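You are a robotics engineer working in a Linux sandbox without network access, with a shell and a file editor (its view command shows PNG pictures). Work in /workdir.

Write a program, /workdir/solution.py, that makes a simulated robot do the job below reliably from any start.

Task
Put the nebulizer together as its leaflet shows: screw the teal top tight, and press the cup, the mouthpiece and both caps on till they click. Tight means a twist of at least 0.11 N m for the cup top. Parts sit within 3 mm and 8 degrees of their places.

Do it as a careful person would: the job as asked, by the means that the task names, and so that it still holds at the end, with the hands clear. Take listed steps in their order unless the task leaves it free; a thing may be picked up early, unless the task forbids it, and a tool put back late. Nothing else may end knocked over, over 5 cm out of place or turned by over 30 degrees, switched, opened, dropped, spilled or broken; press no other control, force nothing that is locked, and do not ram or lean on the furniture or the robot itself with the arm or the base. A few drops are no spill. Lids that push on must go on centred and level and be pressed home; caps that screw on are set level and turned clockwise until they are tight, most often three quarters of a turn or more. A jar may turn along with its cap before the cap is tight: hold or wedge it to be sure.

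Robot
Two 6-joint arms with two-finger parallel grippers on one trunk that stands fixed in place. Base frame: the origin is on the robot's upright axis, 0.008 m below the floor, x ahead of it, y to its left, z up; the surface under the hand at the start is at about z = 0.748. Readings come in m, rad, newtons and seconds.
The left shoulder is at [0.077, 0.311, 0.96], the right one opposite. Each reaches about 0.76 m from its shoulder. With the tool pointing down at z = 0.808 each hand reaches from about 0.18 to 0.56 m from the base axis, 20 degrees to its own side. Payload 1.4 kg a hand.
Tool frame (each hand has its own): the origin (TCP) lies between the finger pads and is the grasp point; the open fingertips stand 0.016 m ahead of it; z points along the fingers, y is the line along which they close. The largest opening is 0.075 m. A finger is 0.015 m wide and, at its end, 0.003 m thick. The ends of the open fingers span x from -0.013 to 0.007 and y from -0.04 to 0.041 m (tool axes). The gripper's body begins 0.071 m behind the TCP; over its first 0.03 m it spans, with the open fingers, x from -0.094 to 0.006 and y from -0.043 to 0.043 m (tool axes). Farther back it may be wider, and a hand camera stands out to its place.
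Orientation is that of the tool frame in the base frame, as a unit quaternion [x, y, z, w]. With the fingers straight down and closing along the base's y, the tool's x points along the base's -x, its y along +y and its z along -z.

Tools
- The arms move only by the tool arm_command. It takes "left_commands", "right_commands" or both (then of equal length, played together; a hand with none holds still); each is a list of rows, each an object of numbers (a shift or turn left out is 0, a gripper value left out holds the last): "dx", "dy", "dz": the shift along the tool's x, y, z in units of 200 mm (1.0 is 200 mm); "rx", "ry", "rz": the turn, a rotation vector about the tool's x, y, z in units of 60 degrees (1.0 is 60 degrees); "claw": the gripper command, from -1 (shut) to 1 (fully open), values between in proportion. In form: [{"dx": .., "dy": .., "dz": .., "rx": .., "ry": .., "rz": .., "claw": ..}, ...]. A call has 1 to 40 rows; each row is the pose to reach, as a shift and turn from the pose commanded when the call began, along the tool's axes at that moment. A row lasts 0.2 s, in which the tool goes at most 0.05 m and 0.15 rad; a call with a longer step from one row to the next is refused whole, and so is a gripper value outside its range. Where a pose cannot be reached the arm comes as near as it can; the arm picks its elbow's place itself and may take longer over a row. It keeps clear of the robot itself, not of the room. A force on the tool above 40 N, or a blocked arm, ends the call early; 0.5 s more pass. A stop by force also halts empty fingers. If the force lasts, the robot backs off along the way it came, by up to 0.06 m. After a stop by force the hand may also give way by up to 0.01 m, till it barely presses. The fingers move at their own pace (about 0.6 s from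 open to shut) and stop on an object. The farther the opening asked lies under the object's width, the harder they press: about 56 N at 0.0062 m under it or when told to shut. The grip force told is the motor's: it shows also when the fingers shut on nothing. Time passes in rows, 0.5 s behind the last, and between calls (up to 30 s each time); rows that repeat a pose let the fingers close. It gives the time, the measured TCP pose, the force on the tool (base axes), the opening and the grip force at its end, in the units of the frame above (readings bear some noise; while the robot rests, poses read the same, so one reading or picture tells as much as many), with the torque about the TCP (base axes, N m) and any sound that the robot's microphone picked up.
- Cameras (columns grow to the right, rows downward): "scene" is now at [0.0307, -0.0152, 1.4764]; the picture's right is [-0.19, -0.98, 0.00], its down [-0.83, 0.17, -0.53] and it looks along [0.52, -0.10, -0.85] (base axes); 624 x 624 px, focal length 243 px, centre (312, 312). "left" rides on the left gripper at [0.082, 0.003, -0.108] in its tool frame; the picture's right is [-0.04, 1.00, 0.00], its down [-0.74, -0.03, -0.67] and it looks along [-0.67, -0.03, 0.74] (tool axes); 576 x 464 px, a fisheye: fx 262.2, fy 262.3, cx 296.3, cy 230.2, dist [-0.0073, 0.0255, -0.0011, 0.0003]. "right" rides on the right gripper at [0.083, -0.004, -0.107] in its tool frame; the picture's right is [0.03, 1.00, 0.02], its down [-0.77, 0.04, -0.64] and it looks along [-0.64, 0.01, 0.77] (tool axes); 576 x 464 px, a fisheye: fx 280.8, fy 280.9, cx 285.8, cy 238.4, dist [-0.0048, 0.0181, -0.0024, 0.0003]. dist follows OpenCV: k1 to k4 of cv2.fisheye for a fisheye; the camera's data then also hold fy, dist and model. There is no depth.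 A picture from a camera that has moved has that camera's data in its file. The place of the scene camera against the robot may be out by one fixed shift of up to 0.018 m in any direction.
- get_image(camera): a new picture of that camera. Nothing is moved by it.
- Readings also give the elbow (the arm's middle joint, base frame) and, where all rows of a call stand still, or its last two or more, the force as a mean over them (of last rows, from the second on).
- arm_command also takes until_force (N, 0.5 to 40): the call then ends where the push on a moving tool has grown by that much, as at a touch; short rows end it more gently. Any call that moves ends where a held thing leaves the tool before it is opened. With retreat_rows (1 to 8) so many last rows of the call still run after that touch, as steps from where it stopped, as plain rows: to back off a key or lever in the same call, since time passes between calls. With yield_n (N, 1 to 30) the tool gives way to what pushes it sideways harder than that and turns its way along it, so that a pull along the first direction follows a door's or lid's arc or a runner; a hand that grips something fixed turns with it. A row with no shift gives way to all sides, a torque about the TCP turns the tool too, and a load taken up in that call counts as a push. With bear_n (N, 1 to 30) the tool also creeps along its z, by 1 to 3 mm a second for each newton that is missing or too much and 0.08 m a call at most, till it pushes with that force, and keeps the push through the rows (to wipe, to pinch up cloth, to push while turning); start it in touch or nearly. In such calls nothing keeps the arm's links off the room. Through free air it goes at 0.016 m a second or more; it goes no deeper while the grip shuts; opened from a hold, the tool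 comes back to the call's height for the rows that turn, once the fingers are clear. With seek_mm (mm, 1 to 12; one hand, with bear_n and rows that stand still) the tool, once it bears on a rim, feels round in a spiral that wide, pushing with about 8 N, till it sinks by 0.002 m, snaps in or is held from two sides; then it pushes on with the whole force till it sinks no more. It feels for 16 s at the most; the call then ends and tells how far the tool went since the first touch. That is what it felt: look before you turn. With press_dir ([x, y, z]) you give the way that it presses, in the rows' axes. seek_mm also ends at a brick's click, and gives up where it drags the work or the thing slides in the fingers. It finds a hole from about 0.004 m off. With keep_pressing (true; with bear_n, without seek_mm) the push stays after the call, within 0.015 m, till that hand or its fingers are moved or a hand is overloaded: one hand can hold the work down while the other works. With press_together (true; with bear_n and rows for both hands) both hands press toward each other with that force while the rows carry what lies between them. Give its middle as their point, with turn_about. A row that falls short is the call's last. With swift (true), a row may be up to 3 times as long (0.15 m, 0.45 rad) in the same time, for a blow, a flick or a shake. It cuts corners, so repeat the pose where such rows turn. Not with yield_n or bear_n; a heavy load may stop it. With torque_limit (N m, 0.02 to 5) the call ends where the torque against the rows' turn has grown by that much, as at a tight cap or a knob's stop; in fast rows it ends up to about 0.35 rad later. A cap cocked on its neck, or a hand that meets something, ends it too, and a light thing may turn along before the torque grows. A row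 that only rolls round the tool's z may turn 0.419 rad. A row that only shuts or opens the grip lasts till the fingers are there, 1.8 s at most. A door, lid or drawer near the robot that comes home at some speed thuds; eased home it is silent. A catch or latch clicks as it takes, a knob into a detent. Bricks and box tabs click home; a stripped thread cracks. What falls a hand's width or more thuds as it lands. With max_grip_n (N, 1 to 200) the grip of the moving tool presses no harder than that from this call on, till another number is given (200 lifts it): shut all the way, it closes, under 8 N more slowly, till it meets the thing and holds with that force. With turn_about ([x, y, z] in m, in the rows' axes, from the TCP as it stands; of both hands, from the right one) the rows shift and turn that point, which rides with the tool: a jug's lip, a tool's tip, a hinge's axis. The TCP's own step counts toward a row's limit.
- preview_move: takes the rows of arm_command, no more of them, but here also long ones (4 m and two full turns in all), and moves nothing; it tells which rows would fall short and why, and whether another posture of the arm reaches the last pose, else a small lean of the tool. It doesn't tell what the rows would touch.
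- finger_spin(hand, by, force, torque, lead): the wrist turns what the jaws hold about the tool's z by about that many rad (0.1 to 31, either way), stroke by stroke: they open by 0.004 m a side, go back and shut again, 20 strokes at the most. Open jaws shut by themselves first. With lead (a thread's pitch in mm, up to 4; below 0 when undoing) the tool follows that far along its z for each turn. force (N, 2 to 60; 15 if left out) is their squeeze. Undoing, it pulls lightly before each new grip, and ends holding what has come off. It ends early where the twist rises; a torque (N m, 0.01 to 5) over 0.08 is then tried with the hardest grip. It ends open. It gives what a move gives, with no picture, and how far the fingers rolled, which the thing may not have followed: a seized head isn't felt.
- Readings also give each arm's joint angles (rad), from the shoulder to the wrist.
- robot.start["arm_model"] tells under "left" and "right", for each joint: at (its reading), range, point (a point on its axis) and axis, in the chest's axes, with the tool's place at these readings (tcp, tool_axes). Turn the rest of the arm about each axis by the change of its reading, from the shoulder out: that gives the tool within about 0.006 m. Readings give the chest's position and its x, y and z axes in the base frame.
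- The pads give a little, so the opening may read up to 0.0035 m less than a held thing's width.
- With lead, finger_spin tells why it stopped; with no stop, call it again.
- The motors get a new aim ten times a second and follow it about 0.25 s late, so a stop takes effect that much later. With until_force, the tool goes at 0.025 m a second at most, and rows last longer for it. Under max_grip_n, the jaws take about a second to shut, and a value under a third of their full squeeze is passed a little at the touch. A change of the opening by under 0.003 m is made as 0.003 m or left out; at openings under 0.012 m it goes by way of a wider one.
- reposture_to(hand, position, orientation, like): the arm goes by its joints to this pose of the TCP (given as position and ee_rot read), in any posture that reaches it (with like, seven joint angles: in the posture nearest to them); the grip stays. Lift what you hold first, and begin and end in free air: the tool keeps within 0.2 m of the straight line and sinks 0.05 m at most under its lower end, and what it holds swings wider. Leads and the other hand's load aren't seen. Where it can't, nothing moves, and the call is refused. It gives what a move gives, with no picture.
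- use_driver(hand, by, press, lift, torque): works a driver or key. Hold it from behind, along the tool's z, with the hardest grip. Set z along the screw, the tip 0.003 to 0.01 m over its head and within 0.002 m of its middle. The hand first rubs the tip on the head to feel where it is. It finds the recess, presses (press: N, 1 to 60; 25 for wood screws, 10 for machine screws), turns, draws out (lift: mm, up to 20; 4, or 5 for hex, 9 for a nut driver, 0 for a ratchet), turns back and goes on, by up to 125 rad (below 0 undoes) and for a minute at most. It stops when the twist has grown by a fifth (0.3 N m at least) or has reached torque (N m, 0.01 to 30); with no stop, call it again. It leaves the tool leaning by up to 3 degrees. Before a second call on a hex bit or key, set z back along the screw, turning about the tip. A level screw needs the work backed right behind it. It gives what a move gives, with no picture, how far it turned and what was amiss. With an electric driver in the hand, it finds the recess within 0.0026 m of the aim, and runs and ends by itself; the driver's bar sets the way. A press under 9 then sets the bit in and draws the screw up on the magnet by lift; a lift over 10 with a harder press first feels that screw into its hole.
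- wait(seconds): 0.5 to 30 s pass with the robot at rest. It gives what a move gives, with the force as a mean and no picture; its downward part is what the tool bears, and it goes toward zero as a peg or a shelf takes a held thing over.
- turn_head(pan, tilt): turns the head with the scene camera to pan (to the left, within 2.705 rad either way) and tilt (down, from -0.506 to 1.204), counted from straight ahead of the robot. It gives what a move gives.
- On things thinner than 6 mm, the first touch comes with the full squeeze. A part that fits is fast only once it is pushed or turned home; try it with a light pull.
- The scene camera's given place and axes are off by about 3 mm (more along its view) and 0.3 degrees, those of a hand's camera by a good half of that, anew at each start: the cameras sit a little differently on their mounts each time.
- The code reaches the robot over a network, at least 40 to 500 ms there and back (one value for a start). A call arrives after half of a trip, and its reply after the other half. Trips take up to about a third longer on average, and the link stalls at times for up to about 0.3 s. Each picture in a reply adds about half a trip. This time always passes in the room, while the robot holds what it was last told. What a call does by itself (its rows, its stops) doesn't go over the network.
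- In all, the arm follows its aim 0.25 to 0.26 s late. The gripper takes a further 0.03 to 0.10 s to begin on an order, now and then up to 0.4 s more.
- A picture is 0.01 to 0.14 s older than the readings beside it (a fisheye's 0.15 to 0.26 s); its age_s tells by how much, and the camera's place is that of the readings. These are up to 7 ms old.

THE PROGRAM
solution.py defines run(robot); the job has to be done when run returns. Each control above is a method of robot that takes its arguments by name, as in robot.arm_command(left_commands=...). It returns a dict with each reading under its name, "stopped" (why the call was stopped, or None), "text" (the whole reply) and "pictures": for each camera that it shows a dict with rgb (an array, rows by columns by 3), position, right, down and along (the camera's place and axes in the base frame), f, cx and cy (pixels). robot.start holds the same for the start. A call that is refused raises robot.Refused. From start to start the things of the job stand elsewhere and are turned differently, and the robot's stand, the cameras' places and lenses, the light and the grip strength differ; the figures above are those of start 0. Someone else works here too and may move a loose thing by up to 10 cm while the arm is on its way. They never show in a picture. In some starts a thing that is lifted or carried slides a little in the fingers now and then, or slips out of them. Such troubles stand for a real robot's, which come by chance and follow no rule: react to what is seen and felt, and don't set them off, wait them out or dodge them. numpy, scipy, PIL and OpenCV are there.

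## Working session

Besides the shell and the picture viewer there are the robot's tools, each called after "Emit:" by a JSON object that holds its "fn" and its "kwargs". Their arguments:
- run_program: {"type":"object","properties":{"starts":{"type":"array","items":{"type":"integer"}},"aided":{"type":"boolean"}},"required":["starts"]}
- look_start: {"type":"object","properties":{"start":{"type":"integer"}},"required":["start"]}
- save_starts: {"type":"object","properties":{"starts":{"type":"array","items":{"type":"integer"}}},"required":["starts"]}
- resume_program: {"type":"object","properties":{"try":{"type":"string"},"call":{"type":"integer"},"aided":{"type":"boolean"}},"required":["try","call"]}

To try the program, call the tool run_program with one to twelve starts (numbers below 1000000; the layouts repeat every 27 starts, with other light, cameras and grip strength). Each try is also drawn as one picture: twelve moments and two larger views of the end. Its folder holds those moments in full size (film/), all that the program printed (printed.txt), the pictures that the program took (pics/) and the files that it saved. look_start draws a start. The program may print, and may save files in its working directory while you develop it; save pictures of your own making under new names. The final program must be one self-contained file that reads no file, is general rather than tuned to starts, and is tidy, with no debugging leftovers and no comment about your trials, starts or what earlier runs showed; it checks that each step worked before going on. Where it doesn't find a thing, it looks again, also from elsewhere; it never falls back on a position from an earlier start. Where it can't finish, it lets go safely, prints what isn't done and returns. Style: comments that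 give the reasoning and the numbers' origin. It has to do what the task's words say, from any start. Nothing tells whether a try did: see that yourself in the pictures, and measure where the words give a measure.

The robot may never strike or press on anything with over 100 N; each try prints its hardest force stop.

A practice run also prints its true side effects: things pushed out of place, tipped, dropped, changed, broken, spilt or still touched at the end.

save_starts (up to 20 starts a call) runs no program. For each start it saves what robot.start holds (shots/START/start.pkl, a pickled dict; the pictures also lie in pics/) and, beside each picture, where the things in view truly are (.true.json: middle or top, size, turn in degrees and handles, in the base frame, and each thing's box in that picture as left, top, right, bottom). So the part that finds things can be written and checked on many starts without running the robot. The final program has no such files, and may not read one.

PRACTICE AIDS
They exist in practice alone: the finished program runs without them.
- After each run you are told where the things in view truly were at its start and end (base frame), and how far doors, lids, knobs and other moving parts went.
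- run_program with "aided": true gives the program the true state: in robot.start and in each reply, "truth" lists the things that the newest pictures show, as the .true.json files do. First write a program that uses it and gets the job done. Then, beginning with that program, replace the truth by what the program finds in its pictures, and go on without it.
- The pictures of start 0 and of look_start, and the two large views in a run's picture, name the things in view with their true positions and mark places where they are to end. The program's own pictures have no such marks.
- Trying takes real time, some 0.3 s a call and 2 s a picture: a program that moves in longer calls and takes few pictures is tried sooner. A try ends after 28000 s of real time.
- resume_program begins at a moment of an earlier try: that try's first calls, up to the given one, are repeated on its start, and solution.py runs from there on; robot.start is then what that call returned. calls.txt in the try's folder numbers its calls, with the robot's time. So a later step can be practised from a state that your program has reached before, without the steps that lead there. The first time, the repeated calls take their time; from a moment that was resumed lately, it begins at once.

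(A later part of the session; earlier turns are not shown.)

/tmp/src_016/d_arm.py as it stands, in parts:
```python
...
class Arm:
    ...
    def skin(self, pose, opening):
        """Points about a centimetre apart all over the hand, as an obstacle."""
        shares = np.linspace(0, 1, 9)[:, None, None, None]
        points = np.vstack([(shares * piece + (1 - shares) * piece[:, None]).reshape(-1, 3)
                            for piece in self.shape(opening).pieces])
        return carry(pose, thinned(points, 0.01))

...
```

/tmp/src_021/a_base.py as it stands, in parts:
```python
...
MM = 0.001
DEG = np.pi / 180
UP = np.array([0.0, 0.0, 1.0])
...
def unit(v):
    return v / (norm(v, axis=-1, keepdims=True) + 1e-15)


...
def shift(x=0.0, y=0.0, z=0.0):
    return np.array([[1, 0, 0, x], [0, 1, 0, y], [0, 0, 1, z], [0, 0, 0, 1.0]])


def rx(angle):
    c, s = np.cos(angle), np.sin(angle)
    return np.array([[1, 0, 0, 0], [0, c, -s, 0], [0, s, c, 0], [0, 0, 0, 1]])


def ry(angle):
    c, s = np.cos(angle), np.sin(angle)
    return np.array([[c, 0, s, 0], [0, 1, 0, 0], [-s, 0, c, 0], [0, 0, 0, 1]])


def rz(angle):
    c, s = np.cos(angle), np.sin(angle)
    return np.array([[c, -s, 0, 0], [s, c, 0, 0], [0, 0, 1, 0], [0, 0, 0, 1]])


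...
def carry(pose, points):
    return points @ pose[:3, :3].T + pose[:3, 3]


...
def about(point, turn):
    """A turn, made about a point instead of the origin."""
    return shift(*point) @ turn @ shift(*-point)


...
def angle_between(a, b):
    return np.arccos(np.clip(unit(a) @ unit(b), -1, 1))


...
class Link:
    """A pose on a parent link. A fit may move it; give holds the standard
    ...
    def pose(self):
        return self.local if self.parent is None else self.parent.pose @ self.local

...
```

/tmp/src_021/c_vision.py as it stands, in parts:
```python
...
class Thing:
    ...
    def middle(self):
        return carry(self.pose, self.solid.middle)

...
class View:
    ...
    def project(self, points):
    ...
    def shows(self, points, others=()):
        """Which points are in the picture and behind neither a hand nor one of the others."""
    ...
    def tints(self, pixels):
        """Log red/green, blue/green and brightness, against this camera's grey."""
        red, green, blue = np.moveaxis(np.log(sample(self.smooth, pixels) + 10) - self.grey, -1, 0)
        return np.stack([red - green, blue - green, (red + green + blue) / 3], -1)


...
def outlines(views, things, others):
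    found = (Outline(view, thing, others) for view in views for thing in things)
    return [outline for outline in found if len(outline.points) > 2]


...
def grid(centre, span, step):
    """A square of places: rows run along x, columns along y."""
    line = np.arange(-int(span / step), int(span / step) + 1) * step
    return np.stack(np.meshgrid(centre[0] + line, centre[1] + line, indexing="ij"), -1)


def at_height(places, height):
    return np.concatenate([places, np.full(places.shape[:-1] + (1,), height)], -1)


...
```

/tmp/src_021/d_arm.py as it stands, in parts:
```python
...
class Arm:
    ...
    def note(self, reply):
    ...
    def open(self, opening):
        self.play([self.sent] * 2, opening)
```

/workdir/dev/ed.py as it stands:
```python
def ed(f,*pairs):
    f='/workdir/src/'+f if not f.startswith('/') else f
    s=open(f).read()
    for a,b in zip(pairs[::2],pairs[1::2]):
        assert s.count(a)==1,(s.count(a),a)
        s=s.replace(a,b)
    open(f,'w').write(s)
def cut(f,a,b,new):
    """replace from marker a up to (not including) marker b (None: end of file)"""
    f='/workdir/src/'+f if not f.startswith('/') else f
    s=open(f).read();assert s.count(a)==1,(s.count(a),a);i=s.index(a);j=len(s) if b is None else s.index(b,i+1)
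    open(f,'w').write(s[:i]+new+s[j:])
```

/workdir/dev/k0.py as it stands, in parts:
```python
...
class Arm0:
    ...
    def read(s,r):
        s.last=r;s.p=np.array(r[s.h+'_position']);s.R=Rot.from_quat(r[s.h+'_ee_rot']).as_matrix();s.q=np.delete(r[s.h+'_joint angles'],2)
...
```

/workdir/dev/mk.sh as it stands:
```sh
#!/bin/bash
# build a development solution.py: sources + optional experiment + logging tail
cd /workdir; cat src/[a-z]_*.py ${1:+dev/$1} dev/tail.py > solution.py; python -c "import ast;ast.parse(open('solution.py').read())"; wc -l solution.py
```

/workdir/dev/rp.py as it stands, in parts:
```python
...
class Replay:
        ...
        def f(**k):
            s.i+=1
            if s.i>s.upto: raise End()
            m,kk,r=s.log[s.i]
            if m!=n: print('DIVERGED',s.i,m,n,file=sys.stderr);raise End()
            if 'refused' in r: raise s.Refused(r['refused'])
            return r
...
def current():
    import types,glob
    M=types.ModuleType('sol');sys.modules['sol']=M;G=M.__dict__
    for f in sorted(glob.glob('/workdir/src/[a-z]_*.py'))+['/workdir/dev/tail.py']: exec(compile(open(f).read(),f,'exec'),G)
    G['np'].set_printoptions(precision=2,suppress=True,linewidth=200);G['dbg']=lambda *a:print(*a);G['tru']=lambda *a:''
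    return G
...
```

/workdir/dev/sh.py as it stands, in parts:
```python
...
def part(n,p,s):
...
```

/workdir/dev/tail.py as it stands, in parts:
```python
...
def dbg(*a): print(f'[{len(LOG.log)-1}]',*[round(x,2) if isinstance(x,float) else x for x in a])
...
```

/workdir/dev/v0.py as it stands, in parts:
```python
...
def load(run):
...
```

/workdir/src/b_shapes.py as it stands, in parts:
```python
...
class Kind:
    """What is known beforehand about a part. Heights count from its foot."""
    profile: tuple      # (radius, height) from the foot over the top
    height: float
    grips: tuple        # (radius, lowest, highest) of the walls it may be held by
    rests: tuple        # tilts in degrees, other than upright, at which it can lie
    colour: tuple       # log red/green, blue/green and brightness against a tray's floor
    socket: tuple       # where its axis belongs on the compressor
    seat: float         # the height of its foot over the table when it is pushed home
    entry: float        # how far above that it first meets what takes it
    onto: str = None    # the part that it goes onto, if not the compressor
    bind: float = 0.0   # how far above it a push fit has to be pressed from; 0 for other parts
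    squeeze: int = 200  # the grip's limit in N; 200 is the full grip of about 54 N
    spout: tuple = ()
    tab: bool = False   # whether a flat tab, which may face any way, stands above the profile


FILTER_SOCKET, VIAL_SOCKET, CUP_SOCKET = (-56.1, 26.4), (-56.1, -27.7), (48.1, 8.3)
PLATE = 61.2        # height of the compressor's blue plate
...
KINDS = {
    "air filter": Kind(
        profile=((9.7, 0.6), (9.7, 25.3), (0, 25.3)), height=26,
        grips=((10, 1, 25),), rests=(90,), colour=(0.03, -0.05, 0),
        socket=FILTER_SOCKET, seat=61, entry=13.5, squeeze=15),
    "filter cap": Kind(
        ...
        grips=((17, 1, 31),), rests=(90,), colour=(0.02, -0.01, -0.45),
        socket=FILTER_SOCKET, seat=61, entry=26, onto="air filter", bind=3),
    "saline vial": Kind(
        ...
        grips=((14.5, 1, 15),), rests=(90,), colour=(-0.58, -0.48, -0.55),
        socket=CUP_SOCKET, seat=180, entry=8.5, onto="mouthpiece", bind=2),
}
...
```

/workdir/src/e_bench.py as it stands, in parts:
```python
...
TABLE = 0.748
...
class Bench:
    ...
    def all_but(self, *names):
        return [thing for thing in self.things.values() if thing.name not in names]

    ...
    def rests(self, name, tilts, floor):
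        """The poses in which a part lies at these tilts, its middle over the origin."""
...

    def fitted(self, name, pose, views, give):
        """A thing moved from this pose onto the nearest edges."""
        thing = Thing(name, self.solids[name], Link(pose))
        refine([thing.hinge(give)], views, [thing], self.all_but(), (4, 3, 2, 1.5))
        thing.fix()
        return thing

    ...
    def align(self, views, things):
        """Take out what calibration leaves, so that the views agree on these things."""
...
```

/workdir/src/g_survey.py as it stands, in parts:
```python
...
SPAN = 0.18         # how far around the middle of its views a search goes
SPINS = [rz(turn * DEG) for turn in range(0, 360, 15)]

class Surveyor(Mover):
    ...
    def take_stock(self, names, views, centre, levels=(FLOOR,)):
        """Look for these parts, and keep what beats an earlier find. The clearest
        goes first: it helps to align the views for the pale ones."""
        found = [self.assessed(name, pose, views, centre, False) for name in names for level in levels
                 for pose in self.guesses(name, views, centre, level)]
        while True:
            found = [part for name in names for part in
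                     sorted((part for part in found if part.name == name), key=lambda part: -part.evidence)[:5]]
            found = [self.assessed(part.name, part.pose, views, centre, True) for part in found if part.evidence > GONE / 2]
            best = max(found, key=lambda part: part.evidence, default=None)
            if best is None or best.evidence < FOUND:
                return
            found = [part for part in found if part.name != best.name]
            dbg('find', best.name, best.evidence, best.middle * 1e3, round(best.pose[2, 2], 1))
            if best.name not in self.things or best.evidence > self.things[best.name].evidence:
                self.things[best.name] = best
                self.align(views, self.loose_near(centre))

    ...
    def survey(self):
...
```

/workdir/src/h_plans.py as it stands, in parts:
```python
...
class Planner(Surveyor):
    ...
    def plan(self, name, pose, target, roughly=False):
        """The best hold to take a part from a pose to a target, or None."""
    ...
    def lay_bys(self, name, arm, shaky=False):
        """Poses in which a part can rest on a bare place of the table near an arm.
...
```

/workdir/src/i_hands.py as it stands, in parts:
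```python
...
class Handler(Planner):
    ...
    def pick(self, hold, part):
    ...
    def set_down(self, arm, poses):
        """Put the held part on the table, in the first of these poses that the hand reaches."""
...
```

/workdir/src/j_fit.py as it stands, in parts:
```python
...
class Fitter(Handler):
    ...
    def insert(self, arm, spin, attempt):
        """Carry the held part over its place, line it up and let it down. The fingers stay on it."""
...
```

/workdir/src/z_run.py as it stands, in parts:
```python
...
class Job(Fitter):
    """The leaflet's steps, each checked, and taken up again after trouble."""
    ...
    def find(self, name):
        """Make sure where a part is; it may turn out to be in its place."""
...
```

```bash
cd /workdir; cat > /tmp/dr.py <<'E'
import pickle,re,glob
for d in sorted(glob.glob('/workdir/runs/024_start*')):
    log=pickle.load(open(d+'/log.pkl','rb'))
    for m in re.finditer(r'\[(\d+)\] DROPPED ([a-z ]+) ',open(d+'/printed.txt').read()):
        c,n=int(m[1]),m[2];out=[]
        for i in range(c+1,min(c+40,len(log))):
            for t in log[i][2].get('truth',[]) if log[i][0]=='get_image' else []:
                if t['name']==n: out.append((i,t))
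        if out: print(d[-3:],c,n,[i for i,_ in out][:7],[round(x,3) for x in out[0][1]['centre']],round(out[0][1]['tilt']))
        else: print(d[-3:],c,n,'-')
    del log
E
python /tmp/dr.py
```

```text
142 192 saline vial [203, 207, 209, 211, 213, 216, 223] [0.461, 0.3, 0.761] 90
142 282 medicine cup [294, 296, 298, 300, 302, 305, 312] [0.455, -0.196, 0.781] 4
142 384 mist baffle [396, 400, 402, 404, 406, 409, 417] [0.428, 0.178, 0.776] 0
142 483 cup top [495, 497, 499, 501, 503, 506, 514] [0.481, -0.257, 0.774] 0
142 636 mouthpiece [648, 650, 652, 654, 656, 659, 665] [0.488, -0.245, 0.767] 90
142 790 valve cap [802, 804, 806, 808, 810, 813, 819] [0.551, -0.16, 0.761] 0
158 488 mouthpiece [500, 502, 504, 506, 508, 511, 524] [0.578, -0.314, 0.768] 36
165 184 saline vial [196, 200, 202, 204, 206, 209, 212] [0.577, 0.154, 0.746] 90
165 394 medicine cup [406, 408, 410, 412, 414, 416, 418] [0.403, -0.298, 0.763] 180
168 57 air filter [69, 71, 73, 75, 77, 80, 87] [0.39, 0.259, 0.754] 0
168 149 filter cap [161, 163, 165, 167, 169, 172, 181] [0.406, 0.336, 0.757] 180
172 305 mist baffle [317, 321, 323, 325, 327, 331, 336] [0.443, 0.124, 0.764] 0
172 399 cup top [411, 413, 415, 417, 419, 422, 429] [0.447, -0.322, 0.762] 0
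172 565 mouthpiece [577, 579, 581, 583, 585, 588, 595] [0.469, -0.264, 0.762] 18
172 669 valve cap [681, 683, 685, 687, 689, 692, 698] [0.55, -0.227, 0.749] 0
175 319 mist baffle [331, 333, 335, 337, 339, 342, 348] [0.485, 0.239, 0.773] 0
175 419 cup top [431, 435, 437, 439, 442, 447, 458] [0.463, -0.331, 0.767] 0
175 576 mouthpiece [587, 591, 593, 595, 597, 600] [0.48, -0.167, 0.772] 19
175 699 valve cap [710, 714, 716, 718, 720, 723, 734] [0.572, -0.124, 0.758] 0
177 60 air filter [72, 74, 76, 78, 80, 83, 90] [0.4, 0.18, 0.754] 90
177 206 filter cap [218, 220, 222, 224, 226, 229, 236] [0.532, 0.285, 0.764] 0
177 309 saline vial [321, 323, 325, 327, 329, 332, 346] [0.456, 0.306, 0.755] 90
177 458 medicine cup [470, 474, 476, 478, 480, 484, 491] [0.45, -0.152, 0.771] 106
177 594 mist baffle [606, 608, 610, 612, 614, 617, 624] [0.436, 0.222, 0.772] 0
177 693 cup top [705, 709, 711, 713, 716, 725] [0.529, -0.331, 0.765] 0
177 877 mouthpiece [888, 892, 894, 896, 898, 900, 902] [0.525, -0.153, 0.764] 38
180 67 air filter [79, 82, 84, 86, 88, 92, 103] [0.407, 0.224, 0.757] 0
180 174 filter cap [186, 190, 192, 194, 196, 199, 206] [0.439, 0.266, 0.764] 0
180 278 saline vial [289, 293, 295, 297, 299, 302, 310] [0.394, 0.28, 0.768] 0
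180 370 medicine cup [382, 384, 386, 388, 390, 393, 400] [0.472, -0.216, 0.781] 14
180 472 mist baffle [484, 488, 490, 492, 494, 497, 500] [0.5, 0.05, 0.758] 74
```

```bash
cd /workdir; cat dev/ed.py; cat dev/t11.py; grep -n "rests" src/*.py | cut -c1-170
```

```text
def ed(f,*pairs):
    f='/workdir/src/'+f if not f.startswith('/') else f
    s=open(f).read()
    for a,b in zip(pairs[::2],pairs[1::2]):
        assert s.count(a)==1,(s.count(a),a)
        s=s.replace(a,b)
    open(f,'w').write(s)
def cut(f,a,b,new):
    """replace from marker a up to (not including) marker b (None: end of file)"""
    f='/workdir/src/'+f if not f.startswith('/') else f
    s=open(f).read();assert s.count(a)==1,(s.count(a),a);i=s.index(a);j=len(s) if b is None else s.index(b,i+1)
    open(f,'w').write(s[:i]+new+s[j:])
# whole survey on logged runs with the current source; stands' scores and parts' errors
import sys;sys.path.insert(0,'/workdir/dev')
from rp import *
import time
G=current();G['dbg']=lambda *a:None;globals().update({k:v for k,v in G.items() if not k.startswith('__') and k!='run'})
class J(Job):
    def travel(s,arm,goal,opening=None):
        R=s.robot
        while R.log[R.i+1][0]=='arm_command':
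            R.i+=1
            for a in s.arms: a.note(R.log[R.i][2])
    def viewpoint(s,*a,**k): pass
    def find_stands(s,tray,views):
        for name in STANDS:
            if name in s.things: continue
            for turn in sorted((0,np.pi),key=lambda t:(tray.pose@rz(t))[1,0]):
                thing=Thing(name, s.solids[name], Link(tray.pose @ rz(turn)))
                hidden = 1 - np.mean([Outline(view, thing, s.all_but()).share for view in views]);lines = outlines(views, [thing], s.all_but())
                s.o+=' %.2f'%(sum(line.share * line.salience() for line in lines) / len(views))
        s.o+=' |';super().find_stands(tray,views)
for rn in sys.argv[1:]:
    R=Replay(rn);B=J(R);B.o='';t0=time.time();B.survey();T={}
    for l in R.log[:R.i+1]: T.update({t['name']:t for t in l[2].get('truth',[])})
    print(rn[9:],B.o,[(round(T[m]['yaw']-bearing(B.things[s].pose[:2,0])/DEG),round(norm(T[m]['centre'][:2]-B.things[s].pose[:2,3])*1e3)) for m,s in zip(('nebulizer filter tray','nebulizer cup tray'),STANDS)],' '.join('%.2f'%B.things[n].evidence if n in B.things else '--' for n in KINDS),(B.things['saline vial'].pose[:3,3]*1e3-[0,0,748]).round(1),flush=True)
src/b_shapes.py:13:    rests: tuple        # tilts in degrees, other than upright, at which it can lie
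src/b_shapes.py:34:        grips=((10, 1, 25),), rests=(90,), colour=(0.03, -0.05, 0),
src/b_shapes.py:38:        grips=((17, 1, 31),), rests=(90,), colour=(0.02, -0.01, -0.45),
src/b_shapes.py:42:        grips=((7, 1, 34),), rests=(90,), colour=(0.3, 0.04, -0.3),
src/b_shapes.py:46:        height=56, grips=((20, 22, 55), (8, 1, 15.5)), rests=(90,), colour=(0.03, -0.01, 0.05),
src/b_shapes.py:50:        height=46, grips=((6, 27, 45.5),), rests=(75, 111), colour=(-0.55, 0.45, -0.6),
src/b_shapes.py:54:        height=42, grips=((10.5, 28, 41.5), (24, 1, 12)), rests=(115, 180), colour=(-0.85, 0.03, -0.7),
src/b_shapes.py:58:        grips=((14, 1, 42), (10.5, 42.5, 49.5)), rests=(90, -90), colour=(0.04, -0.04, -0.05),
src/b_shapes.py:63:        grips=((14.5, 1, 15),), rests=(90,), colour=(-0.58, -0.48, -0.55),
src/b_shapes.py:85:    """How far a fit may move a thing that rests on the table or on a tray."""
src/c_vision.py:282:def search(solid, colour, rests, views, centre, span, step, others, keep=6):
src/c_vision.py:283:    """The likeliest poses of a solid: one of the rests, shifted to near the centre."""
src/c_vision.py:284:    level = np.mean([carry(rest, solid.middle)[2] for rest in rests])
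src/c_vision.py:299:        for rest in rests:
src/e_bench.py:120:        rests = [shift(z=TABLE) @ rz(self.state[-2] + turn * DEG) for turn in range(-40, 41, 4)]
src/e_bench.py:124:            for pose in search(self.compressor.solid, None, rests, [view], here[:2, 3], 0.14, 4 * MM, (), keep=4):
src/e_bench.py:160:        rests = [shift(z=TABLE) @ rz(turn * DEG) for turn in range(0, 360, 6)]
src/e_bench.py:161:        for pose in search(solid, PLATE_BLUE, rests, [view], (0.52, 0), 0.4, 5 * MM, (), keep=8):
src/e_bench.py:187:    def rests(self, name, tilts, floor):
src/e_bench.py:226:        rests = [shift(z=TABLE) @ rz(turn * DEG) for turn in range(0, 180, 4)]
src/e_bench.py:228:                 for pose in search(self.solids[name], None, rests, views, centre, 0.18, 4 * MM, [self.compressor], keep=4)
src/g_survey.py:50:        for tilts in ((0,), KINDS[name].rests):
src/g_survey.py:51:            for pose in search(solid, KINDS[name].colour, self.rests(name, tilts, floor), views, centre, SPAN,
src/h_plans.py:133:        tilts = (0,) + kind.rests if kind.height < 50 else kind.rests + (0,) * shaky
src/h_plans.py:134:        return [shift(*spot) @ rest for tilt in tilts if tilt != 180 for rest in self.rests(name, [tilt], TABLE)[::4]]
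```

```bash
cd /workdir; cat src/d_arm.py
```

```text
# ------------------------------------------------------------------ the arms

class Arm:
    """One arm's geometry, its readings, and its rows of commands."""

    # From the robot's arm model, reduced to a planar arm with a two-axis wrist.
    UPPER, FORE, KINK, WRIST = 0.264, np.hypot(0.06, 0.245), np.arctan2(0.06, 0.245), 0.074
    TOOL = shift(0.044, 0, 0.1664)
    LOWEST = np.array([-2.58, -1.53, 0.53, -1.53, 0.04, -2.05])
    HIGHEST = np.array([3.01, 2.05, 3.05, 1.53, 3.10, 2.05])
    USUAL = np.array([0.3, 0.7, 1.3, 0.7, 1.57, 0])
    # Joint stiffness in N m/rad, from pressing on the table.
    STIFFNESS = np.array([80, 80, 80, 12, 12, 12])
    NIMBLE = np.array([0.2, 0.5, 0.5, 1, 1, 0.3])
    # Why the tool is not where it is read, as standard deviations: each joint's
    # offset, sag and gain, then the poses of the arm's base and of the hand.
    ERRORS = np.r_[0.015, 0.02, 0.02, 0.04, 0.03, 0.04, [0.03] * 3, [0.1] * 3, [0.006] * 6,
                   [0.003] * 3, [0.005] * 3, [0.002] * 3, [0.004] * 3]

    def __init__(self, robot, side):
        self.robot, self.side = robot, side
        self.mirror = 1 if side == "right" else -1
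        self.base = shift(0.06, -0.3 * self.mirror, 0.96)
        self.correct_by(np.zeros(len(self.ERRORS)))
        self.clicked = False
        self.note(robot.start)
        self.sent = self.read
        self.lens = View(robot.start["pictures"][side])
        self.mount = inv(self.read) @ self.lens.told
        self.held = None        # a Thing whose link is its pose in the tool's axes
        self.hold = None        # how the fingers are shut on a part, if they are
        self.in_step = False    # whether sent is what the robot takes as commanded
        self.trim = np.eye(4)   # what the last picture added to the calibration hereabouts
        self.grey = np.log([200.0] * 3)
        self.calibrated = False
        self.shapes = {}

    def note(self, reply):
        axes = Rotation.from_quat(reply[self.side + "_ee_rot"]).as_matrix()
        self.read = frame(axes, reply[self.side + "_position"])
        self.opening = reply[self.side + "_gripper_width"]
        self.angles = reply[self.side + "_joint angles"]
        self.force = np.array(reply[self.side + "_contact_force"])
        self.clicked |= "snap" in reply["text"]
        self.torque = reply[self.side + "_torque"]  #DEV

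    def chain(self, q):
        """The poses of the elbow, of the wrist's two bends and of the tool."""
        elbow = self.base @ rz(self.mirror * q[0]) @ shift(0.02) @ ry(q[1]) @ shift(z=self.UPPER)
        wrist = elbow @ ry(q[2] - self.KINK) @ shift(z=self.FORE)
        hand = wrist @ ry(q[3] + self.KINK) @ shift(z=self.WRIST)
        return elbow, wrist, hand, hand @ rx(self.mirror * (q[4] - np.pi / 2)) @ rz(self.mirror * q[5]) @ self.TOOL

    def forward(self, q):
        return self.chain(q)[3]

    def inverse(self, pose):
        """The joint angles for a pose; a stretched elbow where it is too far."""
        wrist = carry(pose, -self.TOOL[:3, 3]) - self.base[:3, 3]
        swing = bearing(wrist)
        rest = rz(-swing) @ pose
        lean = np.arctan2(rest[0, 2], rest[2, 2]) % (2 * np.pi)
        rest = ry(-lean) @ rest
        out = np.hypot(wrist[0], wrist[1]) - 0.02 - self.WRIST * np.sin(lean)
        up = wrist[2] - self.WRIST * np.cos(lean)
        cosine = (out ** 2 + up ** 2 - self.UPPER ** 2 - self.FORE ** 2) / (2 * self.UPPER * self.FORE)
        elbow = np.arccos(min(1, max(-1, cosine)))
        shoulder = np.arctan2(out, up) - np.arctan2(self.FORE * np.sin(elbow), self.UPPER + self.FORE * np.cos(elbow))
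        return np.array([self.mirror * swing, shoulder, elbow + self.KINK, lean - shoulder - elbow - self.KINK,
                         np.pi / 2 + self.mirror * np.arctan2(-rest[1, 2], rest[2, 2]),
                         self.mirror * np.arctan2(-rest[0, 1], rest[0, 0])])

    def jacobian(self, q, point):
        """How a point of the tool moves with each joint."""
        here = carry(self.forward(q), point)
        return np.array([carry(self.forward(q + 1e-5 * step), point) - here for step in np.eye(6)]).T / 1e-5

    def true(self, read, errors=None):
        """Where the tool is when it is read at this pose."""
        offset, sag, gain, base, hand = (self.errors if errors is None else errors).reshape(5, 6)
        q = self.inverse(read)
        lever = self.jacobian(q, np.array([-0.04, 0, -0.13]))[2]
        bent = self.forward(q + offset + sag * lever + gain * (q - self.USUAL))
        return self.base @ motion(base) @ inv(self.base) @ bent @ motion(hand) @ inv(self.forward(q)) @ read

    def reading_for(self, pose):
        read = pose
        for _ in range(3):
            read = pose @ inv(self.trim @ self.true(read)) @ read
        return read

    @property
    def pose(self):
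        return self.trim @ self.true(self.read)

    def correct_by(self, errors):
        self.errors = errors
        self.stance = self.base @ motion(errors[18:24]) @ inv(self.base)

    def joints(self, pose):
        """Roughly what the joints read at a true pose."""
        return self.inverse(inv(self.stance) @ pose) - self.errors[:6]

    def pose_of(self, joints):
        return self.stance @ self.forward(joints + self.errors[:6])

    def ease(self, pose):
        """How far the joints stay from their ends at a true pose; below 0 it is out of reach."""
        q = self.joints(pose)
        return min((q - self.LOWEST).min(), (self.HIGHEST - q).min())

    def within_reach(self, pose):
        """The pose with its fingers raised outward just enough to be reached, or None."""
        outward = rz(bearing((pose - self.base)[:2, 3]))
        leaned = (about(pose[:3, 3], outward @ ry(-lean * DEG) @ inv(outward)) @ pose for lean in range(0, 60, 2))
        return next((pose for pose in leaned if self.ease(pose) > 0.05), None)

    def shape(self, *openings, camera=True):
        """The hand at these openings, with a skin of points about a centimetre apart."""
        key = frozenset(round(opening, 3) for opening in openings), camera
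        if key not in self.shapes:
            pieces = finger_pieces(key[0]) + body_pieces() + camera * camera_pieces(self.mount)
            shares = np.linspace(0, 1, 9)[:, None, None, None]
            self.shapes[key] = Hulls(pieces)
            self.shapes[key].skin = thinned(np.vstack([(shares * piece + (1 - shares) * piece[:, None]).reshape(-1, 3)
                                                       for piece in pieces]), 0.01)
        return self.shapes[key]

    def sweep(self, poses, opening):
        """Points on the hand, and points along the forearm and the wrist, at these poses."""
        bends = np.array([self.chain(self.joints(pose)) for pose in poses])[..., :3, 3]
        limb = np.vstack([*np.linspace(bends[:, 0], bends[:, 1], 6), bends[:, 2]])
        return np.vstack([carry(pose, self.shape(opening).skin) for pose in poses]), carry(self.stance, limb)

    def play(self, commands, opening=None, pace=1.0, **options):
        """Send commands in the readings' terms, in rows of at most 40 mm and
        0.12 rad times the pace."""
        steps = []
        for start, end in zip([self.sent] + commands, commands):
            move = twist(inv(start) @ end)
            count = 1 + int(max(norm(move[:3]) / 0.04, norm(move[3:]) / 0.12) / pace)
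            steps += [blend(start, end, (k + 1) / count) for k in range(count)]
        claw = {} if opening is None else {"claw": float(np.clip(2 * opening / WIDEST - 1, -1, 1))}
        for first in range(0, len(steps), 40):
            rows = [dict(zip(("dx", "dy", "dz", "rx", "ry", "rz"),
                             map(float, twist(inv(self.sent) @ step) / np.repeat([0.2, 60 * DEG], 3))), **claw)
                    for step in steps[first:first + 40]]
            reply = self.robot.arm_command(**{self.side + "_commands": rows}, **options)
            self.sent = steps[first:first + 40][-1]
            self.note(reply)
            if reply["stopped"] or "as far as the arm can" in reply["text"]:
                self.sent, self.in_step = self.read, False
                raise Stopped(f"the {self.side} hand was stopped: {reply['stopped'] or 'out of reach'}")
            if self.held and self.opening < 0.4 * self.hold.width:
                raise Trouble(f"the {self.held.name} has slipped out of the fingers")

    def reposture(self, read):
        """An absolute move, which also brings the commanded pose into step."""
        quaternion = Rotation.from_matrix(read[:3, :3]).as_quat()
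        self.note(self.robot.reposture_to(hand=self.side, position=read[:3, 3].tolist(), orientation=quaternion.tolist(),
                                          like=list(self.angles)))
        self.sent, self.in_step = read, True

    @property
    def point(self):
        """What has to arrive, in the tool's axes: the foot of a held part, or else the TCP."""
        return self.held.pose[:3, 3] if self.held else np.zeros(3)

    def miss(self, goal):
        return carry(goal, self.point) - carry(self.pose, self.point)

    def wound(self, angles):
        """The last command with its joints turned further by these angles."""
        q = self.inverse(self.sent)
        return self.forward(q + angles) @ inv(self.forward(q)) @ self.sent

    def sidestep(self, across):
        """The command for a small level shift. The wrist does most of it: the
        big joints stick, and have play that their readings do not show."""
        slope = self.jacobian(self.inverse(self.read), self.point) * self.NIMBLE
        return self.wound(self.NIMBLE * (np.linalg.pinv(slope) @ np.r_[across, 0]))

    def settle(self, goal, across, upright):
        """Friction leaves the tool off its command, so correct until it is there."""
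        for again in range(8):
            # A sticking joint may jump to and fro across the goal, so grow less fussy.
            miss, slack = self.miss(goal), max(1, again / 3)
            if norm(miss[:2]) > 4 * MM or norm(twist(inv(goal) @ self.pose)[3:]) > 2 * DEG:
                command = shift(z=-0.3 * miss[2]) @ self.reading_for(goal) @ inv(self.read) @ self.sent
            elif norm(miss[:2]) > across * slack or abs(miss[2]) > upright:
                command = shift(z=0.7 * miss[2] * (abs(miss[2]) > upright)) @ self.sidestep(0.8 * miss[:2])
            else:
                return
            # Free of contact the tool trails by 10 mm at the most.
            if norm((self.sent - self.read)[:3, 3]) > 0.025:
                raise Trouble(f"the {self.side} hand is held up by something")
            self.play([command], pace=0.2)

    def pushing(self, newtons, point):
        """The command that adds a straight downward push at a point of the tool.
        A merely lower command would also push outward, as the wrist is soft."""
        return self.wound(-newtons * self.jacobian(self.inverse(self.read), point)[2] / self.STIFFNESS)

    def grip(self, newtons):
        self.play([self.sent] * 5, 0.0, max_grip_n=float(newtons))

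    def open(self, opening):
        self.play([self.sent] * 2, opening)
```

```bash
cd /workdir; cp -r src /tmp/src_024; cp -r src dev/src_024; cat > /tmp/e.py <<'E'
import sys;sys.path.insert(0,'/workdir/dev')
from ed import *
import re
s=open('/workdir/src/b_shapes.py').read()
s=s.replace('rests=(90, -90), colour=(0.04, -0.04, -0.05),\n        socket','rests=tilted(90, -90) + (rx(38 * DEG), rx(170 * DEG)),\n        colour=(0.04, -0.04, -0.05), socket')
s=s.replace('(8, 1, 15.5)), rests=(90,)','(8, 1, 15.5)), rests=(90, 180)')
s=s.replace('rests=(90,)','rests=tilted(90)').replace('rests=(','rests=tilted(')
open('/workdir/src/b_shapes.py','w').write(s)
ed('b_shapes.py','# tilts in degrees, other than upright, at which it can lie','# the attitudes, other than upright, in which it can lie',
'''FILTER_SOCKET, VIAL_SOCKET, CUP_SOCKET = ''','''def tilted(*degrees):
    return tuple(ry(tilt * DEG) for tilt in degrees)


FILTER_SOCKET, VIAL_SOCKET, CUP_SOCKET = ''',
'''stands above the profile
''','''stands above the profile
    cap: bool = False   # whether only its hollow tells its foot from its top
''',
'onto="air filter", bind=3)','onto="air filter", bind=3, cap=True)','onto="mouthpiece", bind=2)','onto="mouthpiece", bind=2, cap=True)')
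cut('e_bench.py','    def rests(self','    def fitted(','''    def rests(self, name, attitudes, floor):
        """The poses in which a part lies in these attitudes, its middle over the origin."""
        solid, poses = self.solids[name], []
        for laid in attitudes:
            laid = shift(*-carry(laid, solid.middle)[:2], floor - carry(laid, solid.corners)[:, 2].min()) @ laid
            round_about = not KINDS[name].spout and abs(laid[2, 2]) > 0.99
            poses += [rz(turn * DEG) @ laid for turn in range(0, 1 if round_about else 360, 10)]
        return poses

''')
ed('g_survey.py','for tilts in ((0,), KINDS[name].rests):','for attitudes in (tilted(0), KINDS[name].rests):','self.rests(name, tilts, floor)','self.rests(name, attitudes, floor)')
ed('h_plans.py','''        tilts = (0,) + kind.rests if kind.height < 50 else kind.rests + (0,) * shaky
        return [shift(*spot) @ rest for tilt in tilts if tilt != 180 for rest in self.rests(name, [tilt], TABLE)[::4]]''',
'''        attitudes = tilted(0) + kind.rests if kind.height < 50 else kind.rests + tilted(0) * shaky
        return [shift(*spot) @ rest for laid in attitudes if laid[2, 2] > -0.9
                for rest in self.rests(name, [laid], TABLE)[::4]]''')
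E
python /tmp/e.py
cat > dev/t12.py <<'E'
# caps: brightness of the ends against the wall in the survey's views
import sys;sys.path.insert(0,'/workdir/dev')
from rp import *
import time
G=current();G['dbg']=lambda *a:None;globals().update({k:v for k,v in G.items() if not k.startswith('__') and k!='run'})
def shades(s,part,views):
    out=[]
    solid=part.solid
    for line in outlines(views,[part],s.all_but()):
        view=line.view;eye=unit(carry(inv(part.pose),view.link.pose[:3,3])-solid.middle)
        face=carry(part.pose,at_height(grid((0,0),0.5*solid.high[0],2*MM).reshape(-1,2),(solid.high if eye[2]>0 else solid.low)[2]))
        face=face[view.shows(face,s.all_but(part.name))]
        wall=solid.skin[(unit(solid.skin[:,:2])@eye[:2]>0.3)&(abs(solid.skin[:,2]-solid.middle[2])<0.35*solid.high[2])]
        wall=carry(part.pose,wall);wall=wall[view.shows(wall,s.all_but(part.name))]
        if len(face)>5 and len(wall)>5: out.append('%.1f:%.2f/%.2f'%(eye[2],np.median(view.tints(view.project(face))[:,2]),np.median(view.tints(view.project(face))[:,2])-np.median(view.tints(view.project(wall))[:,2])))
    return ' '.join(out)
class J(Job):
    def travel(s,arm,goal,opening=None):
        R=s.robot
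        while R.log[R.i+1][0]=='arm_command':
            R.i+=1
            for a in s.arms: a.note(R.log[R.i][2])
    def viewpoint(s,*a,**k): pass
    def take_stock(s,names,views,centre,*a):
        super().take_stock(names,views,centre,*a)
        for n in ('filter cap','valve cap'):
            if n in s.things and norm(s.things[n].middle[:2]-centre)<0.12: s.o+='\n    '+n+' '+shades(s,s.things[n],views)
if __name__=='__main__':
  for rn in sys.argv[1:]:
    R=Replay(rn);B=J(R);B.o='';t0=time.time();B.survey();T={}
    for l in R.log[:R.i+1]: T.update({t['name']:t for t in l[2].get('truth',[])})
    print(rn[9:],' '.join('%.2f(%d)'%(B.things[n].evidence,round(angle_between(B.things[n].pose[:3,2],UP)/DEG-T[n]['tilt'])) if n in B.things else '--' for n in KINDS),round(time.time()-t0),B.o,flush=True)
E
ls runs | grep -E '^02[34]' | tr '\n' ' '; (ls runs | grep -E '^023' | head -6 | xargs timeout 560 python dev/t12.py > /tmp/o1 2>&1 &  ls runs | grep -E '^023' | tail -6 | xargs timeout 560 python dev/t12.py > /tmp/o2 2>&1; wait); cat /tmp/o1 /tmp/o2
```

```text
023_start105 023_start137 023_start140 023_start142 023_start144 023_start146 023_start149 023_start152 023_start155 023_start158 023_start161 023_start85 024_start142 024_start158 024_start165 024_start168 024_start172 024_start175 024_start177 024_start180 105 0.46(0) 0.47(2) 0.42(0) 0.31(-1) 0.58(0) 0.35(1) 0.32(0) 0.44(2) 94 
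    filter cap 0.8:-0.32/0.65 0.9:-0.28/0.55 0.9:-0.24/0.58 0.8:-0.25/0.65
    valve cap 0.7:-0.42/0.00 0.8:-0.42/0.41 0.7:-0.39/0.49
137 0.45(1) 0.47(2) 0.33(5) 0.37(0) 0.54(0) 0.38(1) 0.37(0) 0.54(1) 93 
    filter cap 0.9:-0.13/0.52 0.9:-0.11/0.60 0.8:-0.14/0.54 0.8:-0.14/0.54
    valve cap 0.6:-0.39/0.57 0.8:-0.49/0.60 0.7:-0.51/0.64 0.7:-0.45/0.38
140 0.43(1) 0.43(2) 0.42(0) 0.34(0) 0.51(0) 0.43(0) 0.36(0) 0.52(0) 85 
    filter cap 0.9:-0.12/0.43 0.9:-0.20/0.60 0.9:-0.16/0.47 0.8:-0.17/0.43
    valve cap 0.7:-0.47/0.31 0.8:-0.52/0.48 0.7:-0.49/0.56 0.7:-0.47/0.60
142 0.39(2) 0.46(2) 0.23(4) 0.29(-1) 0.55(0) 0.38(0) 0.42(0) 0.59(1) 75 
    filter cap 0.8:-0.20/0.67 0.8:-0.20/0.63 0.8:-0.20/0.62 0.8:-0.19/0.55
    valve cap 0.7:-0.48/0.62 0.8:-0.50/0.60 0.7:-0.47/0.63 0.7:-0.46/0.68
144 0.38(1) 0.35(1) 0.42(1) 0.28(0) 0.50(1) 0.43(0) 0.39(0) 0.62(1) 99 
    filter cap 0.9:-0.12/0.66 0.9:-0.17/0.59 0.9:-0.11/0.61 0.8:-0.17/0.58
    valve cap 0.7:-0.49/0.60 0.8:-0.53/0.44 0.8:-0.51/0.57 0.7:-0.50/0.59
146 0.45(1) 0.50(1) 0.42(1) 0.34(0) 0.56(0) 0.41(1) 0.36(1) 0.42(2) 88 
    filter cap 0.8:-0.20/0.60 0.9:-0.16/0.62 0.9:-0.19/0.52 0.8:-0.20/0.52
    valve cap 0.8:-0.55/0.37 0.7:-0.55/0.53
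149 0.42(2) 0.44(2) 0.29(1) 0.34(0) 0.51(0) 0.47(0) 0.43(1) 0.61(0) 95 
    filter cap 0.8:-0.29/0.57 0.9:-0.26/0.56 0.8:-0.23/0.52 0.8:-0.22/0.48
    valve cap 0.7:-0.52/0.58 0.8:-0.56/0.47 0.8:-0.52/0.56 0.7:-0.55/0.53
152 0.45(0) 0.49(1) 0.32(0) 0.41(0) 0.59(0) 0.40(0) 0.39(0) 0.59(0) 82 
    filter cap 0.8:-0.25/0.53 0.9:-0.23/0.53 0.9:-0.23/0.44 0.8:-0.21/0.47
    valve cap 0.7:-0.52/0.51 0.8:-0.52/0.47 0.7:-0.49/0.53 0.7:-0.51/0.51
155 0.42(0) 0.50(1) 0.42(1) 0.35(1) 0.52(0) 0.39(0) 0.34(0) 0.55(0) 99 
    filter cap 0.7:-0.14/0.58 0.9:-0.11/0.56 0.8:-0.14/0.54 0.8:-0.28/0.33
    valve cap 0.7:-0.48/0.50 0.7:-0.45/0.59 0.7:-0.46/0.52
158 0.45(1) 0.43(0) 0.42(0) 0.37(0) 0.57(1) 0.43(1) 0.45(1) 0.59(2) 85 
    filter cap 0.8:-0.18/0.45 0.9:-0.13/0.56 0.9:-0.11/0.40 0.8:-0.16/0.26
    valve cap 0.7:-0.62/0.31 0.8:-0.71/0.26 0.7:-0.67/0.36 0.7:-0.63/0.42
161 0.42(1) 0.43(2) 0.45(1) 0.30(0) 0.55(1) 0.43(0) 0.37(0) 0.57(0) 78 
    filter cap 0.8:-0.19/0.66 0.9:-0.19/0.65 0.8:-0.18/0.58 0.8:-0.17/0.59
    valve cap 0.8:-0.51/0.62 0.9:-0.49/0.51 0.8:-0.48/0.60 0.7:-0.52/0.59
85 0.43(1) 0.44(1) 0.40(0) 0.33(-1) 0.50(1) 0.41(0) 0.35(0) 0.59(1) 90 
    filter cap 0.8:-0.30/0.55 0.9:-0.25/0.58 0.8:-0.28/0.46 0.8:-0.28/0.46
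    valve cap 0.8:-0.53/0.46 0.9:-0.56/0.36 0.8:-0.52/0.51 0.8:-0.57/0.47
```

```bash
cd /workdir; cat > /tmp/e.py <<'E'
import sys;sys.path.insert(0,'/workdir/dev')
from ed import *
ed('g_survey.py','''    def take_stock(''','''    def is_reversed(self, cap, views):
        """Whether a cap's top and foot are the other way round. Its outline cannot
        tell, but its hollow is darker than even a shaded end."""
        votes = 0.0
        for view in views:
            facing = unit(view.link.pose[:3, 3] - cap.middle) @ cap.pose[:3, 2]
            end = at_height(grid((0, 0), 0.5 * cap.solid.high[0], 2 * MM).reshape(-1, 2), cap.solid.high[2] * (facing > 0))
            end = carry(cap.pose, end)
            shade = KINDS[cap.name].colour[2] - view.tints(view.project(end))[:, 2]
            votes += facing * np.mean((shade - HOLLOW) * view.shows(end, self.all_but(cap.name)))
            dbg('shade', cap.name, facing, np.mean(shade), np.mean(view.shows(end, self.all_but(cap.name))))
        dbg('votes', votes, cap.pose[:3, 2], {k: v for k, v in LOG.truth.get(cap.name, {}).items() if k in ('tilt', 'yaw')})
        return votes > 0

    def take_stock(''',
'''                self.things[best.name] = best
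                self.align(''','''                if KINDS[best.name].cap and self.is_reversed(best, views):
                    best.link = Link(best.pose @ about(best.solid.middle, rx(np.pi)))
                self.things[best.name] = best
                self.align(''',
'''SPINS = [''','''HOLLOW = 0.55       # by how much a cap's hollow is darker than the cap at the least, as a logarithm
SPINS = [''')
E
python /tmp/e.py
cat > dev/x_lay.py <<'E'


# ---- experiment: lay parts down in odd attitudes, to test the recovery
_fetch=Job.fetch;_laid=set()
def _fetch_lay(self,part):
    h=int(self.robot.start['pictures']['scene']['rgb'].sum());i=list(KINDS).index(part.name)
    seq={'filter cap':tilted(90,180)[:1+h%2],'valve cap':tilted(90,180)[:2-h%2],'medicine cup':tilted(90,180)*(h%3==0),'mouthpiece':(rx(38*DEG),)}.get(part.name)
    if not seq or part.name in _laid: return _fetch(self,part)
    _laid.add(part.name)
    for laid in seq:
        part=self.find(part.name)
        if abs(part.pose[2,2]-laid[2,2])<0.1: continue
        arm=self.arms[int(part.middle[1]<0)];spot=carry(self.lay_bys(part.name,arm)[0],part.solid.middle)[:2]
        ways=[(self.plan(part.name,part.pose,shift(*spot)@r),shift(*spot)@r) for r in self.rests(part.name,[laid],TABLE)[h%4::4]]
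        ways=sorted([w for w in ways if w[0]],key=lambda w:w[0].cost)[:3]
        if not ways: dbg('LAID no way',part.name);break
        hold,pose=ways[h//7%len(ways)]
        self.pick(hold,part);self.set_down(hold.arm,[pose]);dbg('LAID',part.name,pose[:3,2],hold.cost)
    self.grasps_tried.clear()
Job.fetch=_fetch_lay
E
dev/mk.sh x_lay.py
```

```text
2224 solution.py
```

Emit:
{"fn": "run_program", "kwargs": {"starts": [140,146,149,152,155,161], "aided": true}}

```text
start 140: the program ran to its end; ended at 946 s after 586 calls; force stops 0; side effects: none; picture: runs/025_start140/film.png
truly, at the start (base frame, m): nebulizer compressor middle [0.551, -0.011, 0.771], turned -89.0 degrees; air filter middle [0.44, 0.179, 0.748], turned -72.0 degrees; saline vial middle [0.445, 0.247, 0.76], turned 65.0 degrees; mist baffle middle [0.483, 0.19, 0.758], turned 110.0 degrees; filter cap middle [0.416, 0.277, 0.751], turned 5.0 degrees; medicine cup middle [0.52, -0.179, 0.764], turned -137.0 degrees; cup top middle [0.565, -0.333, 0.752], turned -76.0 degrees; mouthpiece middle [0.586, -0.208, 0.749], turned -177.0 degrees; valve cap middle [0.592, -0.139, 0.744], turned 167.0 degrees; nebulizer filter tray middle [0.461, 0.228, 0.741], turned -72.0 degrees; nebulizer cup tray middle [0.56, -0.212, 0.742], turned -78.0 degrees
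truly, at the end (base frame, m): nebulizer compressor middle [0.551, -0.011, 0.771], turned -89.0 degrees; air filter middle [0.575, 0.044, 0.803], turned -75.0 degrees; saline vial middle [0.445, 0.247, 0.76], turned 65.0 degrees; mist baffle middle [0.483, 0.19, 0.758], turned 110.0 degrees; filter cap middle [0.348, -0.107, 0.748], turned -90.0 degrees; medicine cup middle [0.52, -0.179, 0.764], turned -137.0 degrees; cup top middle [0.565, -0.333, 0.752], turned -76.0 degrees; mouthpiece middle [0.586, -0.208, 0.749], turned -177.0 degrees; valve cap middle [0.592, -0.139, 0.744], turned 167.0 degrees; nebulizer filter tray middle [0.461, 0.228, 0.741], turned -72.0 degrees; nebulizer cup tray middle [0.56, -0.212, 0.742], turned -78.0 degrees

start 146: the program ran to its end; ended at 1296 s after 826 calls; force stops 0; side effects: none; picture: runs/025_start146/film.png
truly, at the start (base frame, m): nebulizer compressor middle [0.56, -0.032, 0.786], turned -84.0 degrees; air filter middle [0.508, 0.15, 0.762], turned -89.0 degrees; saline vial middle [0.56, 0.217, 0.774], turned -171.0 degrees; mist baffle middle [0.595, 0.128, 0.772], turned -36.0 degrees; filter cap middle [0.512, 0.224, 0.765], turned -63.0 degrees; medicine cup middle [0.472, -0.22, 0.778], turned -87.0 degrees; cup top middle [0.498, -0.392, 0.766], turned 89.0 degrees; mouthpiece middle [0.551, -0.282, 0.774], turned -177.0 degrees; valve cap middle [0.522, -0.207, 0.756], turned -176.0 degrees; nebulizer cup tray middle [0.51, -0.263, 0.755], turned -87.0 degrees; nebulizer filter tray middle [0.545, 0.195, 0.753], turned -89.0 degrees
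truly, at the end (base frame, m): nebulizer compressor middle [0.56, -0.032, 0.786], turned -84.0 degrees; saline vial middle [0.525, 0.023, 0.834], turned 167.0 degrees; mist baffle middle [0.575, -0.081, 0.86], turned -43.0 degrees; filter cap middle [0.581, 0.03, 0.825], turned -73.0 degrees; medicine cup middle [0.574, -0.081, 0.842], turned -68.0 degrees; cup top middle [0.574, -0.081, 0.883], turned 38.0 degrees; mouthpiece middle [0.552, -0.084, 0.916], turned -83.0 degrees; valve cap middle [0.574, -0.081, 0.942], turned -163.0 degrees; nebulizer cup tray middle [0.505, -0.263, 0.755], turned -87.0 degrees; nebulizer filter tray middle [0.545, 0.194, 0.753], turned -89.0 degrees

start 149: the program ran to its end; ended at 1196 s after 757 calls; force stops 0; side effects: none; picture: runs/025_start149/film.png
truly, at the start (base frame, m): nebulizer compressor middle [0.518, -0.001, 0.79], turned -87.0 degrees; air filter middle [0.474, 0.183, 0.765], turned 90.0 degrees; saline vial middle [0.513, 0.285, 0.778], turned 83.0 degrees; mist baffle middle [0.517, 0.184, 0.776], turned 30.0 degrees; filter cap middle [0.47, 0.282, 0.768], turned 4.0 degrees; medicine cup middle [0.447, -0.224, 0.782], turned -70.0 degrees; cup top middle [0.509, -0.385, 0.77], turned 167.0 degrees; mouthpiece middle [0.538, -0.258, 0.777], turned -160.0 degrees; valve cap middle [0.522, -0.188, 0.76], turned -155.0 degrees; nebulizer cup tray middle [0.494, -0.252, 0.759], turned -70.0 degrees; nebulizer filter tray middle [0.49, 0.216, 0.757], turned -89.0 degrees
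truly, at the end (base frame, m): nebulizer compressor middle [0.518, -0.001, 0.79], turned -88.0 degrees; saline vial middle [0.486, 0.056, 0.836], turned 57.0 degrees; mist baffle middle [0.527, -0.049, 0.861], turned 3.0 degrees; filter cap middle [0.542, 0.058, 0.827], turned -15.0 degrees; medicine cup middle [0.528, -0.05, 0.843], turned -49.0 degrees; cup top middle [0.528, -0.05, 0.883], turned -148.0 degrees; mouthpiece middle [0.506, -0.051, 0.915], turned -87.0 degrees; valve cap middle [0.528, -0.049, 0.941], turned -167.0 degrees; nebulizer cup tray middle [0.491, -0.253, 0.759], turned -69.0 degrees; nebulizer filter tray middle [0.49, 0.217, 0.757], turned -89.0 degrees

start 152: the program ran to its end; ended at 2124 s after 1204 calls; force stops 0; side effects: none; picture: runs/025_start152/film.png
truly, at the start (base frame, m): nebulizer compressor middle [0.508, -0.014, 0.786], turned -99.0 degrees; air filter middle [0.501, 0.184, 0.761], turned -88.0 degrees; saline vial middle [0.509, 0.329, 0.77], turned 86.0 degrees; mist baffle middle [0.579, 0.231, 0.772], turned 150.0 degrees; filter cap middle [0.499, 0.291, 0.764], turned 65.0 degrees; medicine cup middle [0.422, -0.149, 0.777], turned -51.0 degrees; cup top middle [0.44, -0.345, 0.765], turned -24.0 degrees; mouthpiece middle [0.5, -0.25, 0.774], turned 169.0 degrees; valve cap middle [0.509, -0.179, 0.756], turned 155.0 degrees; nebulizer cup tray middle [0.464, -0.222, 0.754], turned -101.0 degrees; nebulizer filter tray middle [0.538, 0.231, 0.752], turned -88.0 degrees
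truly, at the end (base frame, m): nebulizer compressor middle [0.508, -0.014, 0.786], turned -99.0 degrees; saline vial middle [0.488, 0.05, 0.835], turned 57.0 degrees; mist baffle middle [0.509, -0.066, 0.861], turned 126.0 degrees; filter cap middle [0.545, 0.041, 0.825], turned 14.0 degrees; medicine cup middle [0.509, -0.066, 0.843], turned -64.0 degrees; cup top middle [0.509, -0.066, 0.885], turned -129.0 degrees; mouthpiece middle [0.486, -0.065, 0.918], turned -93.0 degrees; valve cap middle [0.332, 0.101, 0.758], turned -89.0 degrees; nebulizer cup tray middle [0.463, -0.222, 0.754], turned -101.0 degrees; nebulizer filter tray middle [0.538, 0.23, 0.752], turned -87.0 degrees

start 155: the program ran to its end; ended at 2293 s after 1274 calls; force stops 0; side effects: none; picture: runs/025_start155/film.png
truly, at the start (base frame, m): nebulizer compressor middle [0.54, 0.021, 0.769], turned -107.0 degrees; air filter middle [0.551, 0.237, 0.747], turned 70.0 degrees; saline vial middle [0.615, 0.342, 0.758], turned -150.0 degrees; mist baffle middle [0.606, 0.259, 0.756], turned -132.0 degrees; filter cap middle [0.561, 0.305, 0.75], turned -126.0 degrees; medicine cup middle [0.451, -0.122, 0.762], turned -104.0 degrees; cup top middle [0.425, -0.294, 0.751], turned 63.0 degrees; mouthpiece middle [0.502, -0.195, 0.758], turned 166.0 degrees; valve cap middle [0.514, -0.115, 0.742], turned 64.0 degrees; nebulizer cup tray middle [0.472, -0.168, 0.741], turned -104.0 degrees
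truly, at the end (base frame, m): nebulizer compressor middle [0.54, 0.021, 0.769], turned -107.0 degrees; saline vial middle [0.531, 0.078, 0.811], turned 147.0 degrees; mist baffle middle [0.534, -0.024, 0.834], turned -151.0 degrees; filter cap middle [0.578, 0.063, 0.803], turned -171.0 degrees; medicine cup middle [0.534, -0.024, 0.818], turned -159.0 degrees; cup top middle [0.534, -0.024, 0.854], turned -49.0 degrees; mouthpiece middle [0.516, -0.018, 0.883], turned -109.0 degrees; valve cap middle [0.358, 0.094, 0.745], turned -89.0 degrees; nebulizer cup tray middle [0.468, -0.166, 0.741], turned -105.0 degrees; nebulizer filter tray middle [0.576, 0.285, 0.739], turned -104.0 degrees; folded blue pajama top middle [0.671, -0.495, 0.762], turned -103.0 degrees; folded blue pajama top middle [0.682, -0.493, 0.741], turned -106.0 degrees

start 161: the program ran to its end; ended at 1282 s after 792 calls; force stops 0; side effects: none; picture: runs/025_start161/film.png
truly, at the start (base frame, m): nebulizer compressor middle [0.512, -0.145, 0.786], turned -96.0 degrees; air filter middle [0.48, 0.059, 0.762], turned -101.0 degrees; saline vial middle [0.506, 0.083, 0.774], turned -20.0 degrees; mist baffle middle [0.535, 0.031, 0.772], turned -19.0 degrees; filter cap middle [0.522, 0.159, 0.765], turned -67.0 degrees; medicine cup middle [0.424, -0.342, 0.769], turned 146.0 degrees; cup top middle [0.39, -0.48, 0.766], turned 176.0 degrees; mouthpiece middle [0.485, -0.373, 0.774], turned 178.0 degrees; valve cap middle [0.474, -0.291, 0.756], turned -154.0 degrees; nebulizer cup tray middle [0.447, -0.351, 0.755], turned -92.0 degrees
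truly, at the end (base frame, m): nebulizer compressor middle [0.512, -0.145, 0.786], turned -96.0 degrees; saline vial middle [0.491, -0.085, 0.832], turned -43.0 degrees; mist baffle middle [0.514, -0.195, 0.857], turned -40.0 degrees; filter cap middle [0.545, -0.092, 0.823], turned -141.0 degrees; medicine cup middle [0.515, -0.195, 0.839], turned 174.0 degrees; cup top middle [0.515, -0.195, 0.879], turned 125.0 degrees; mouthpiece middle [0.494, -0.193, 0.911], turned -96.0 degrees; valve cap middle [0.515, -0.195, 0.937], turned 173.0 degrees; nebulizer cup tray middle [0.446, -0.35, 0.755], turned -92.0 degrees
```

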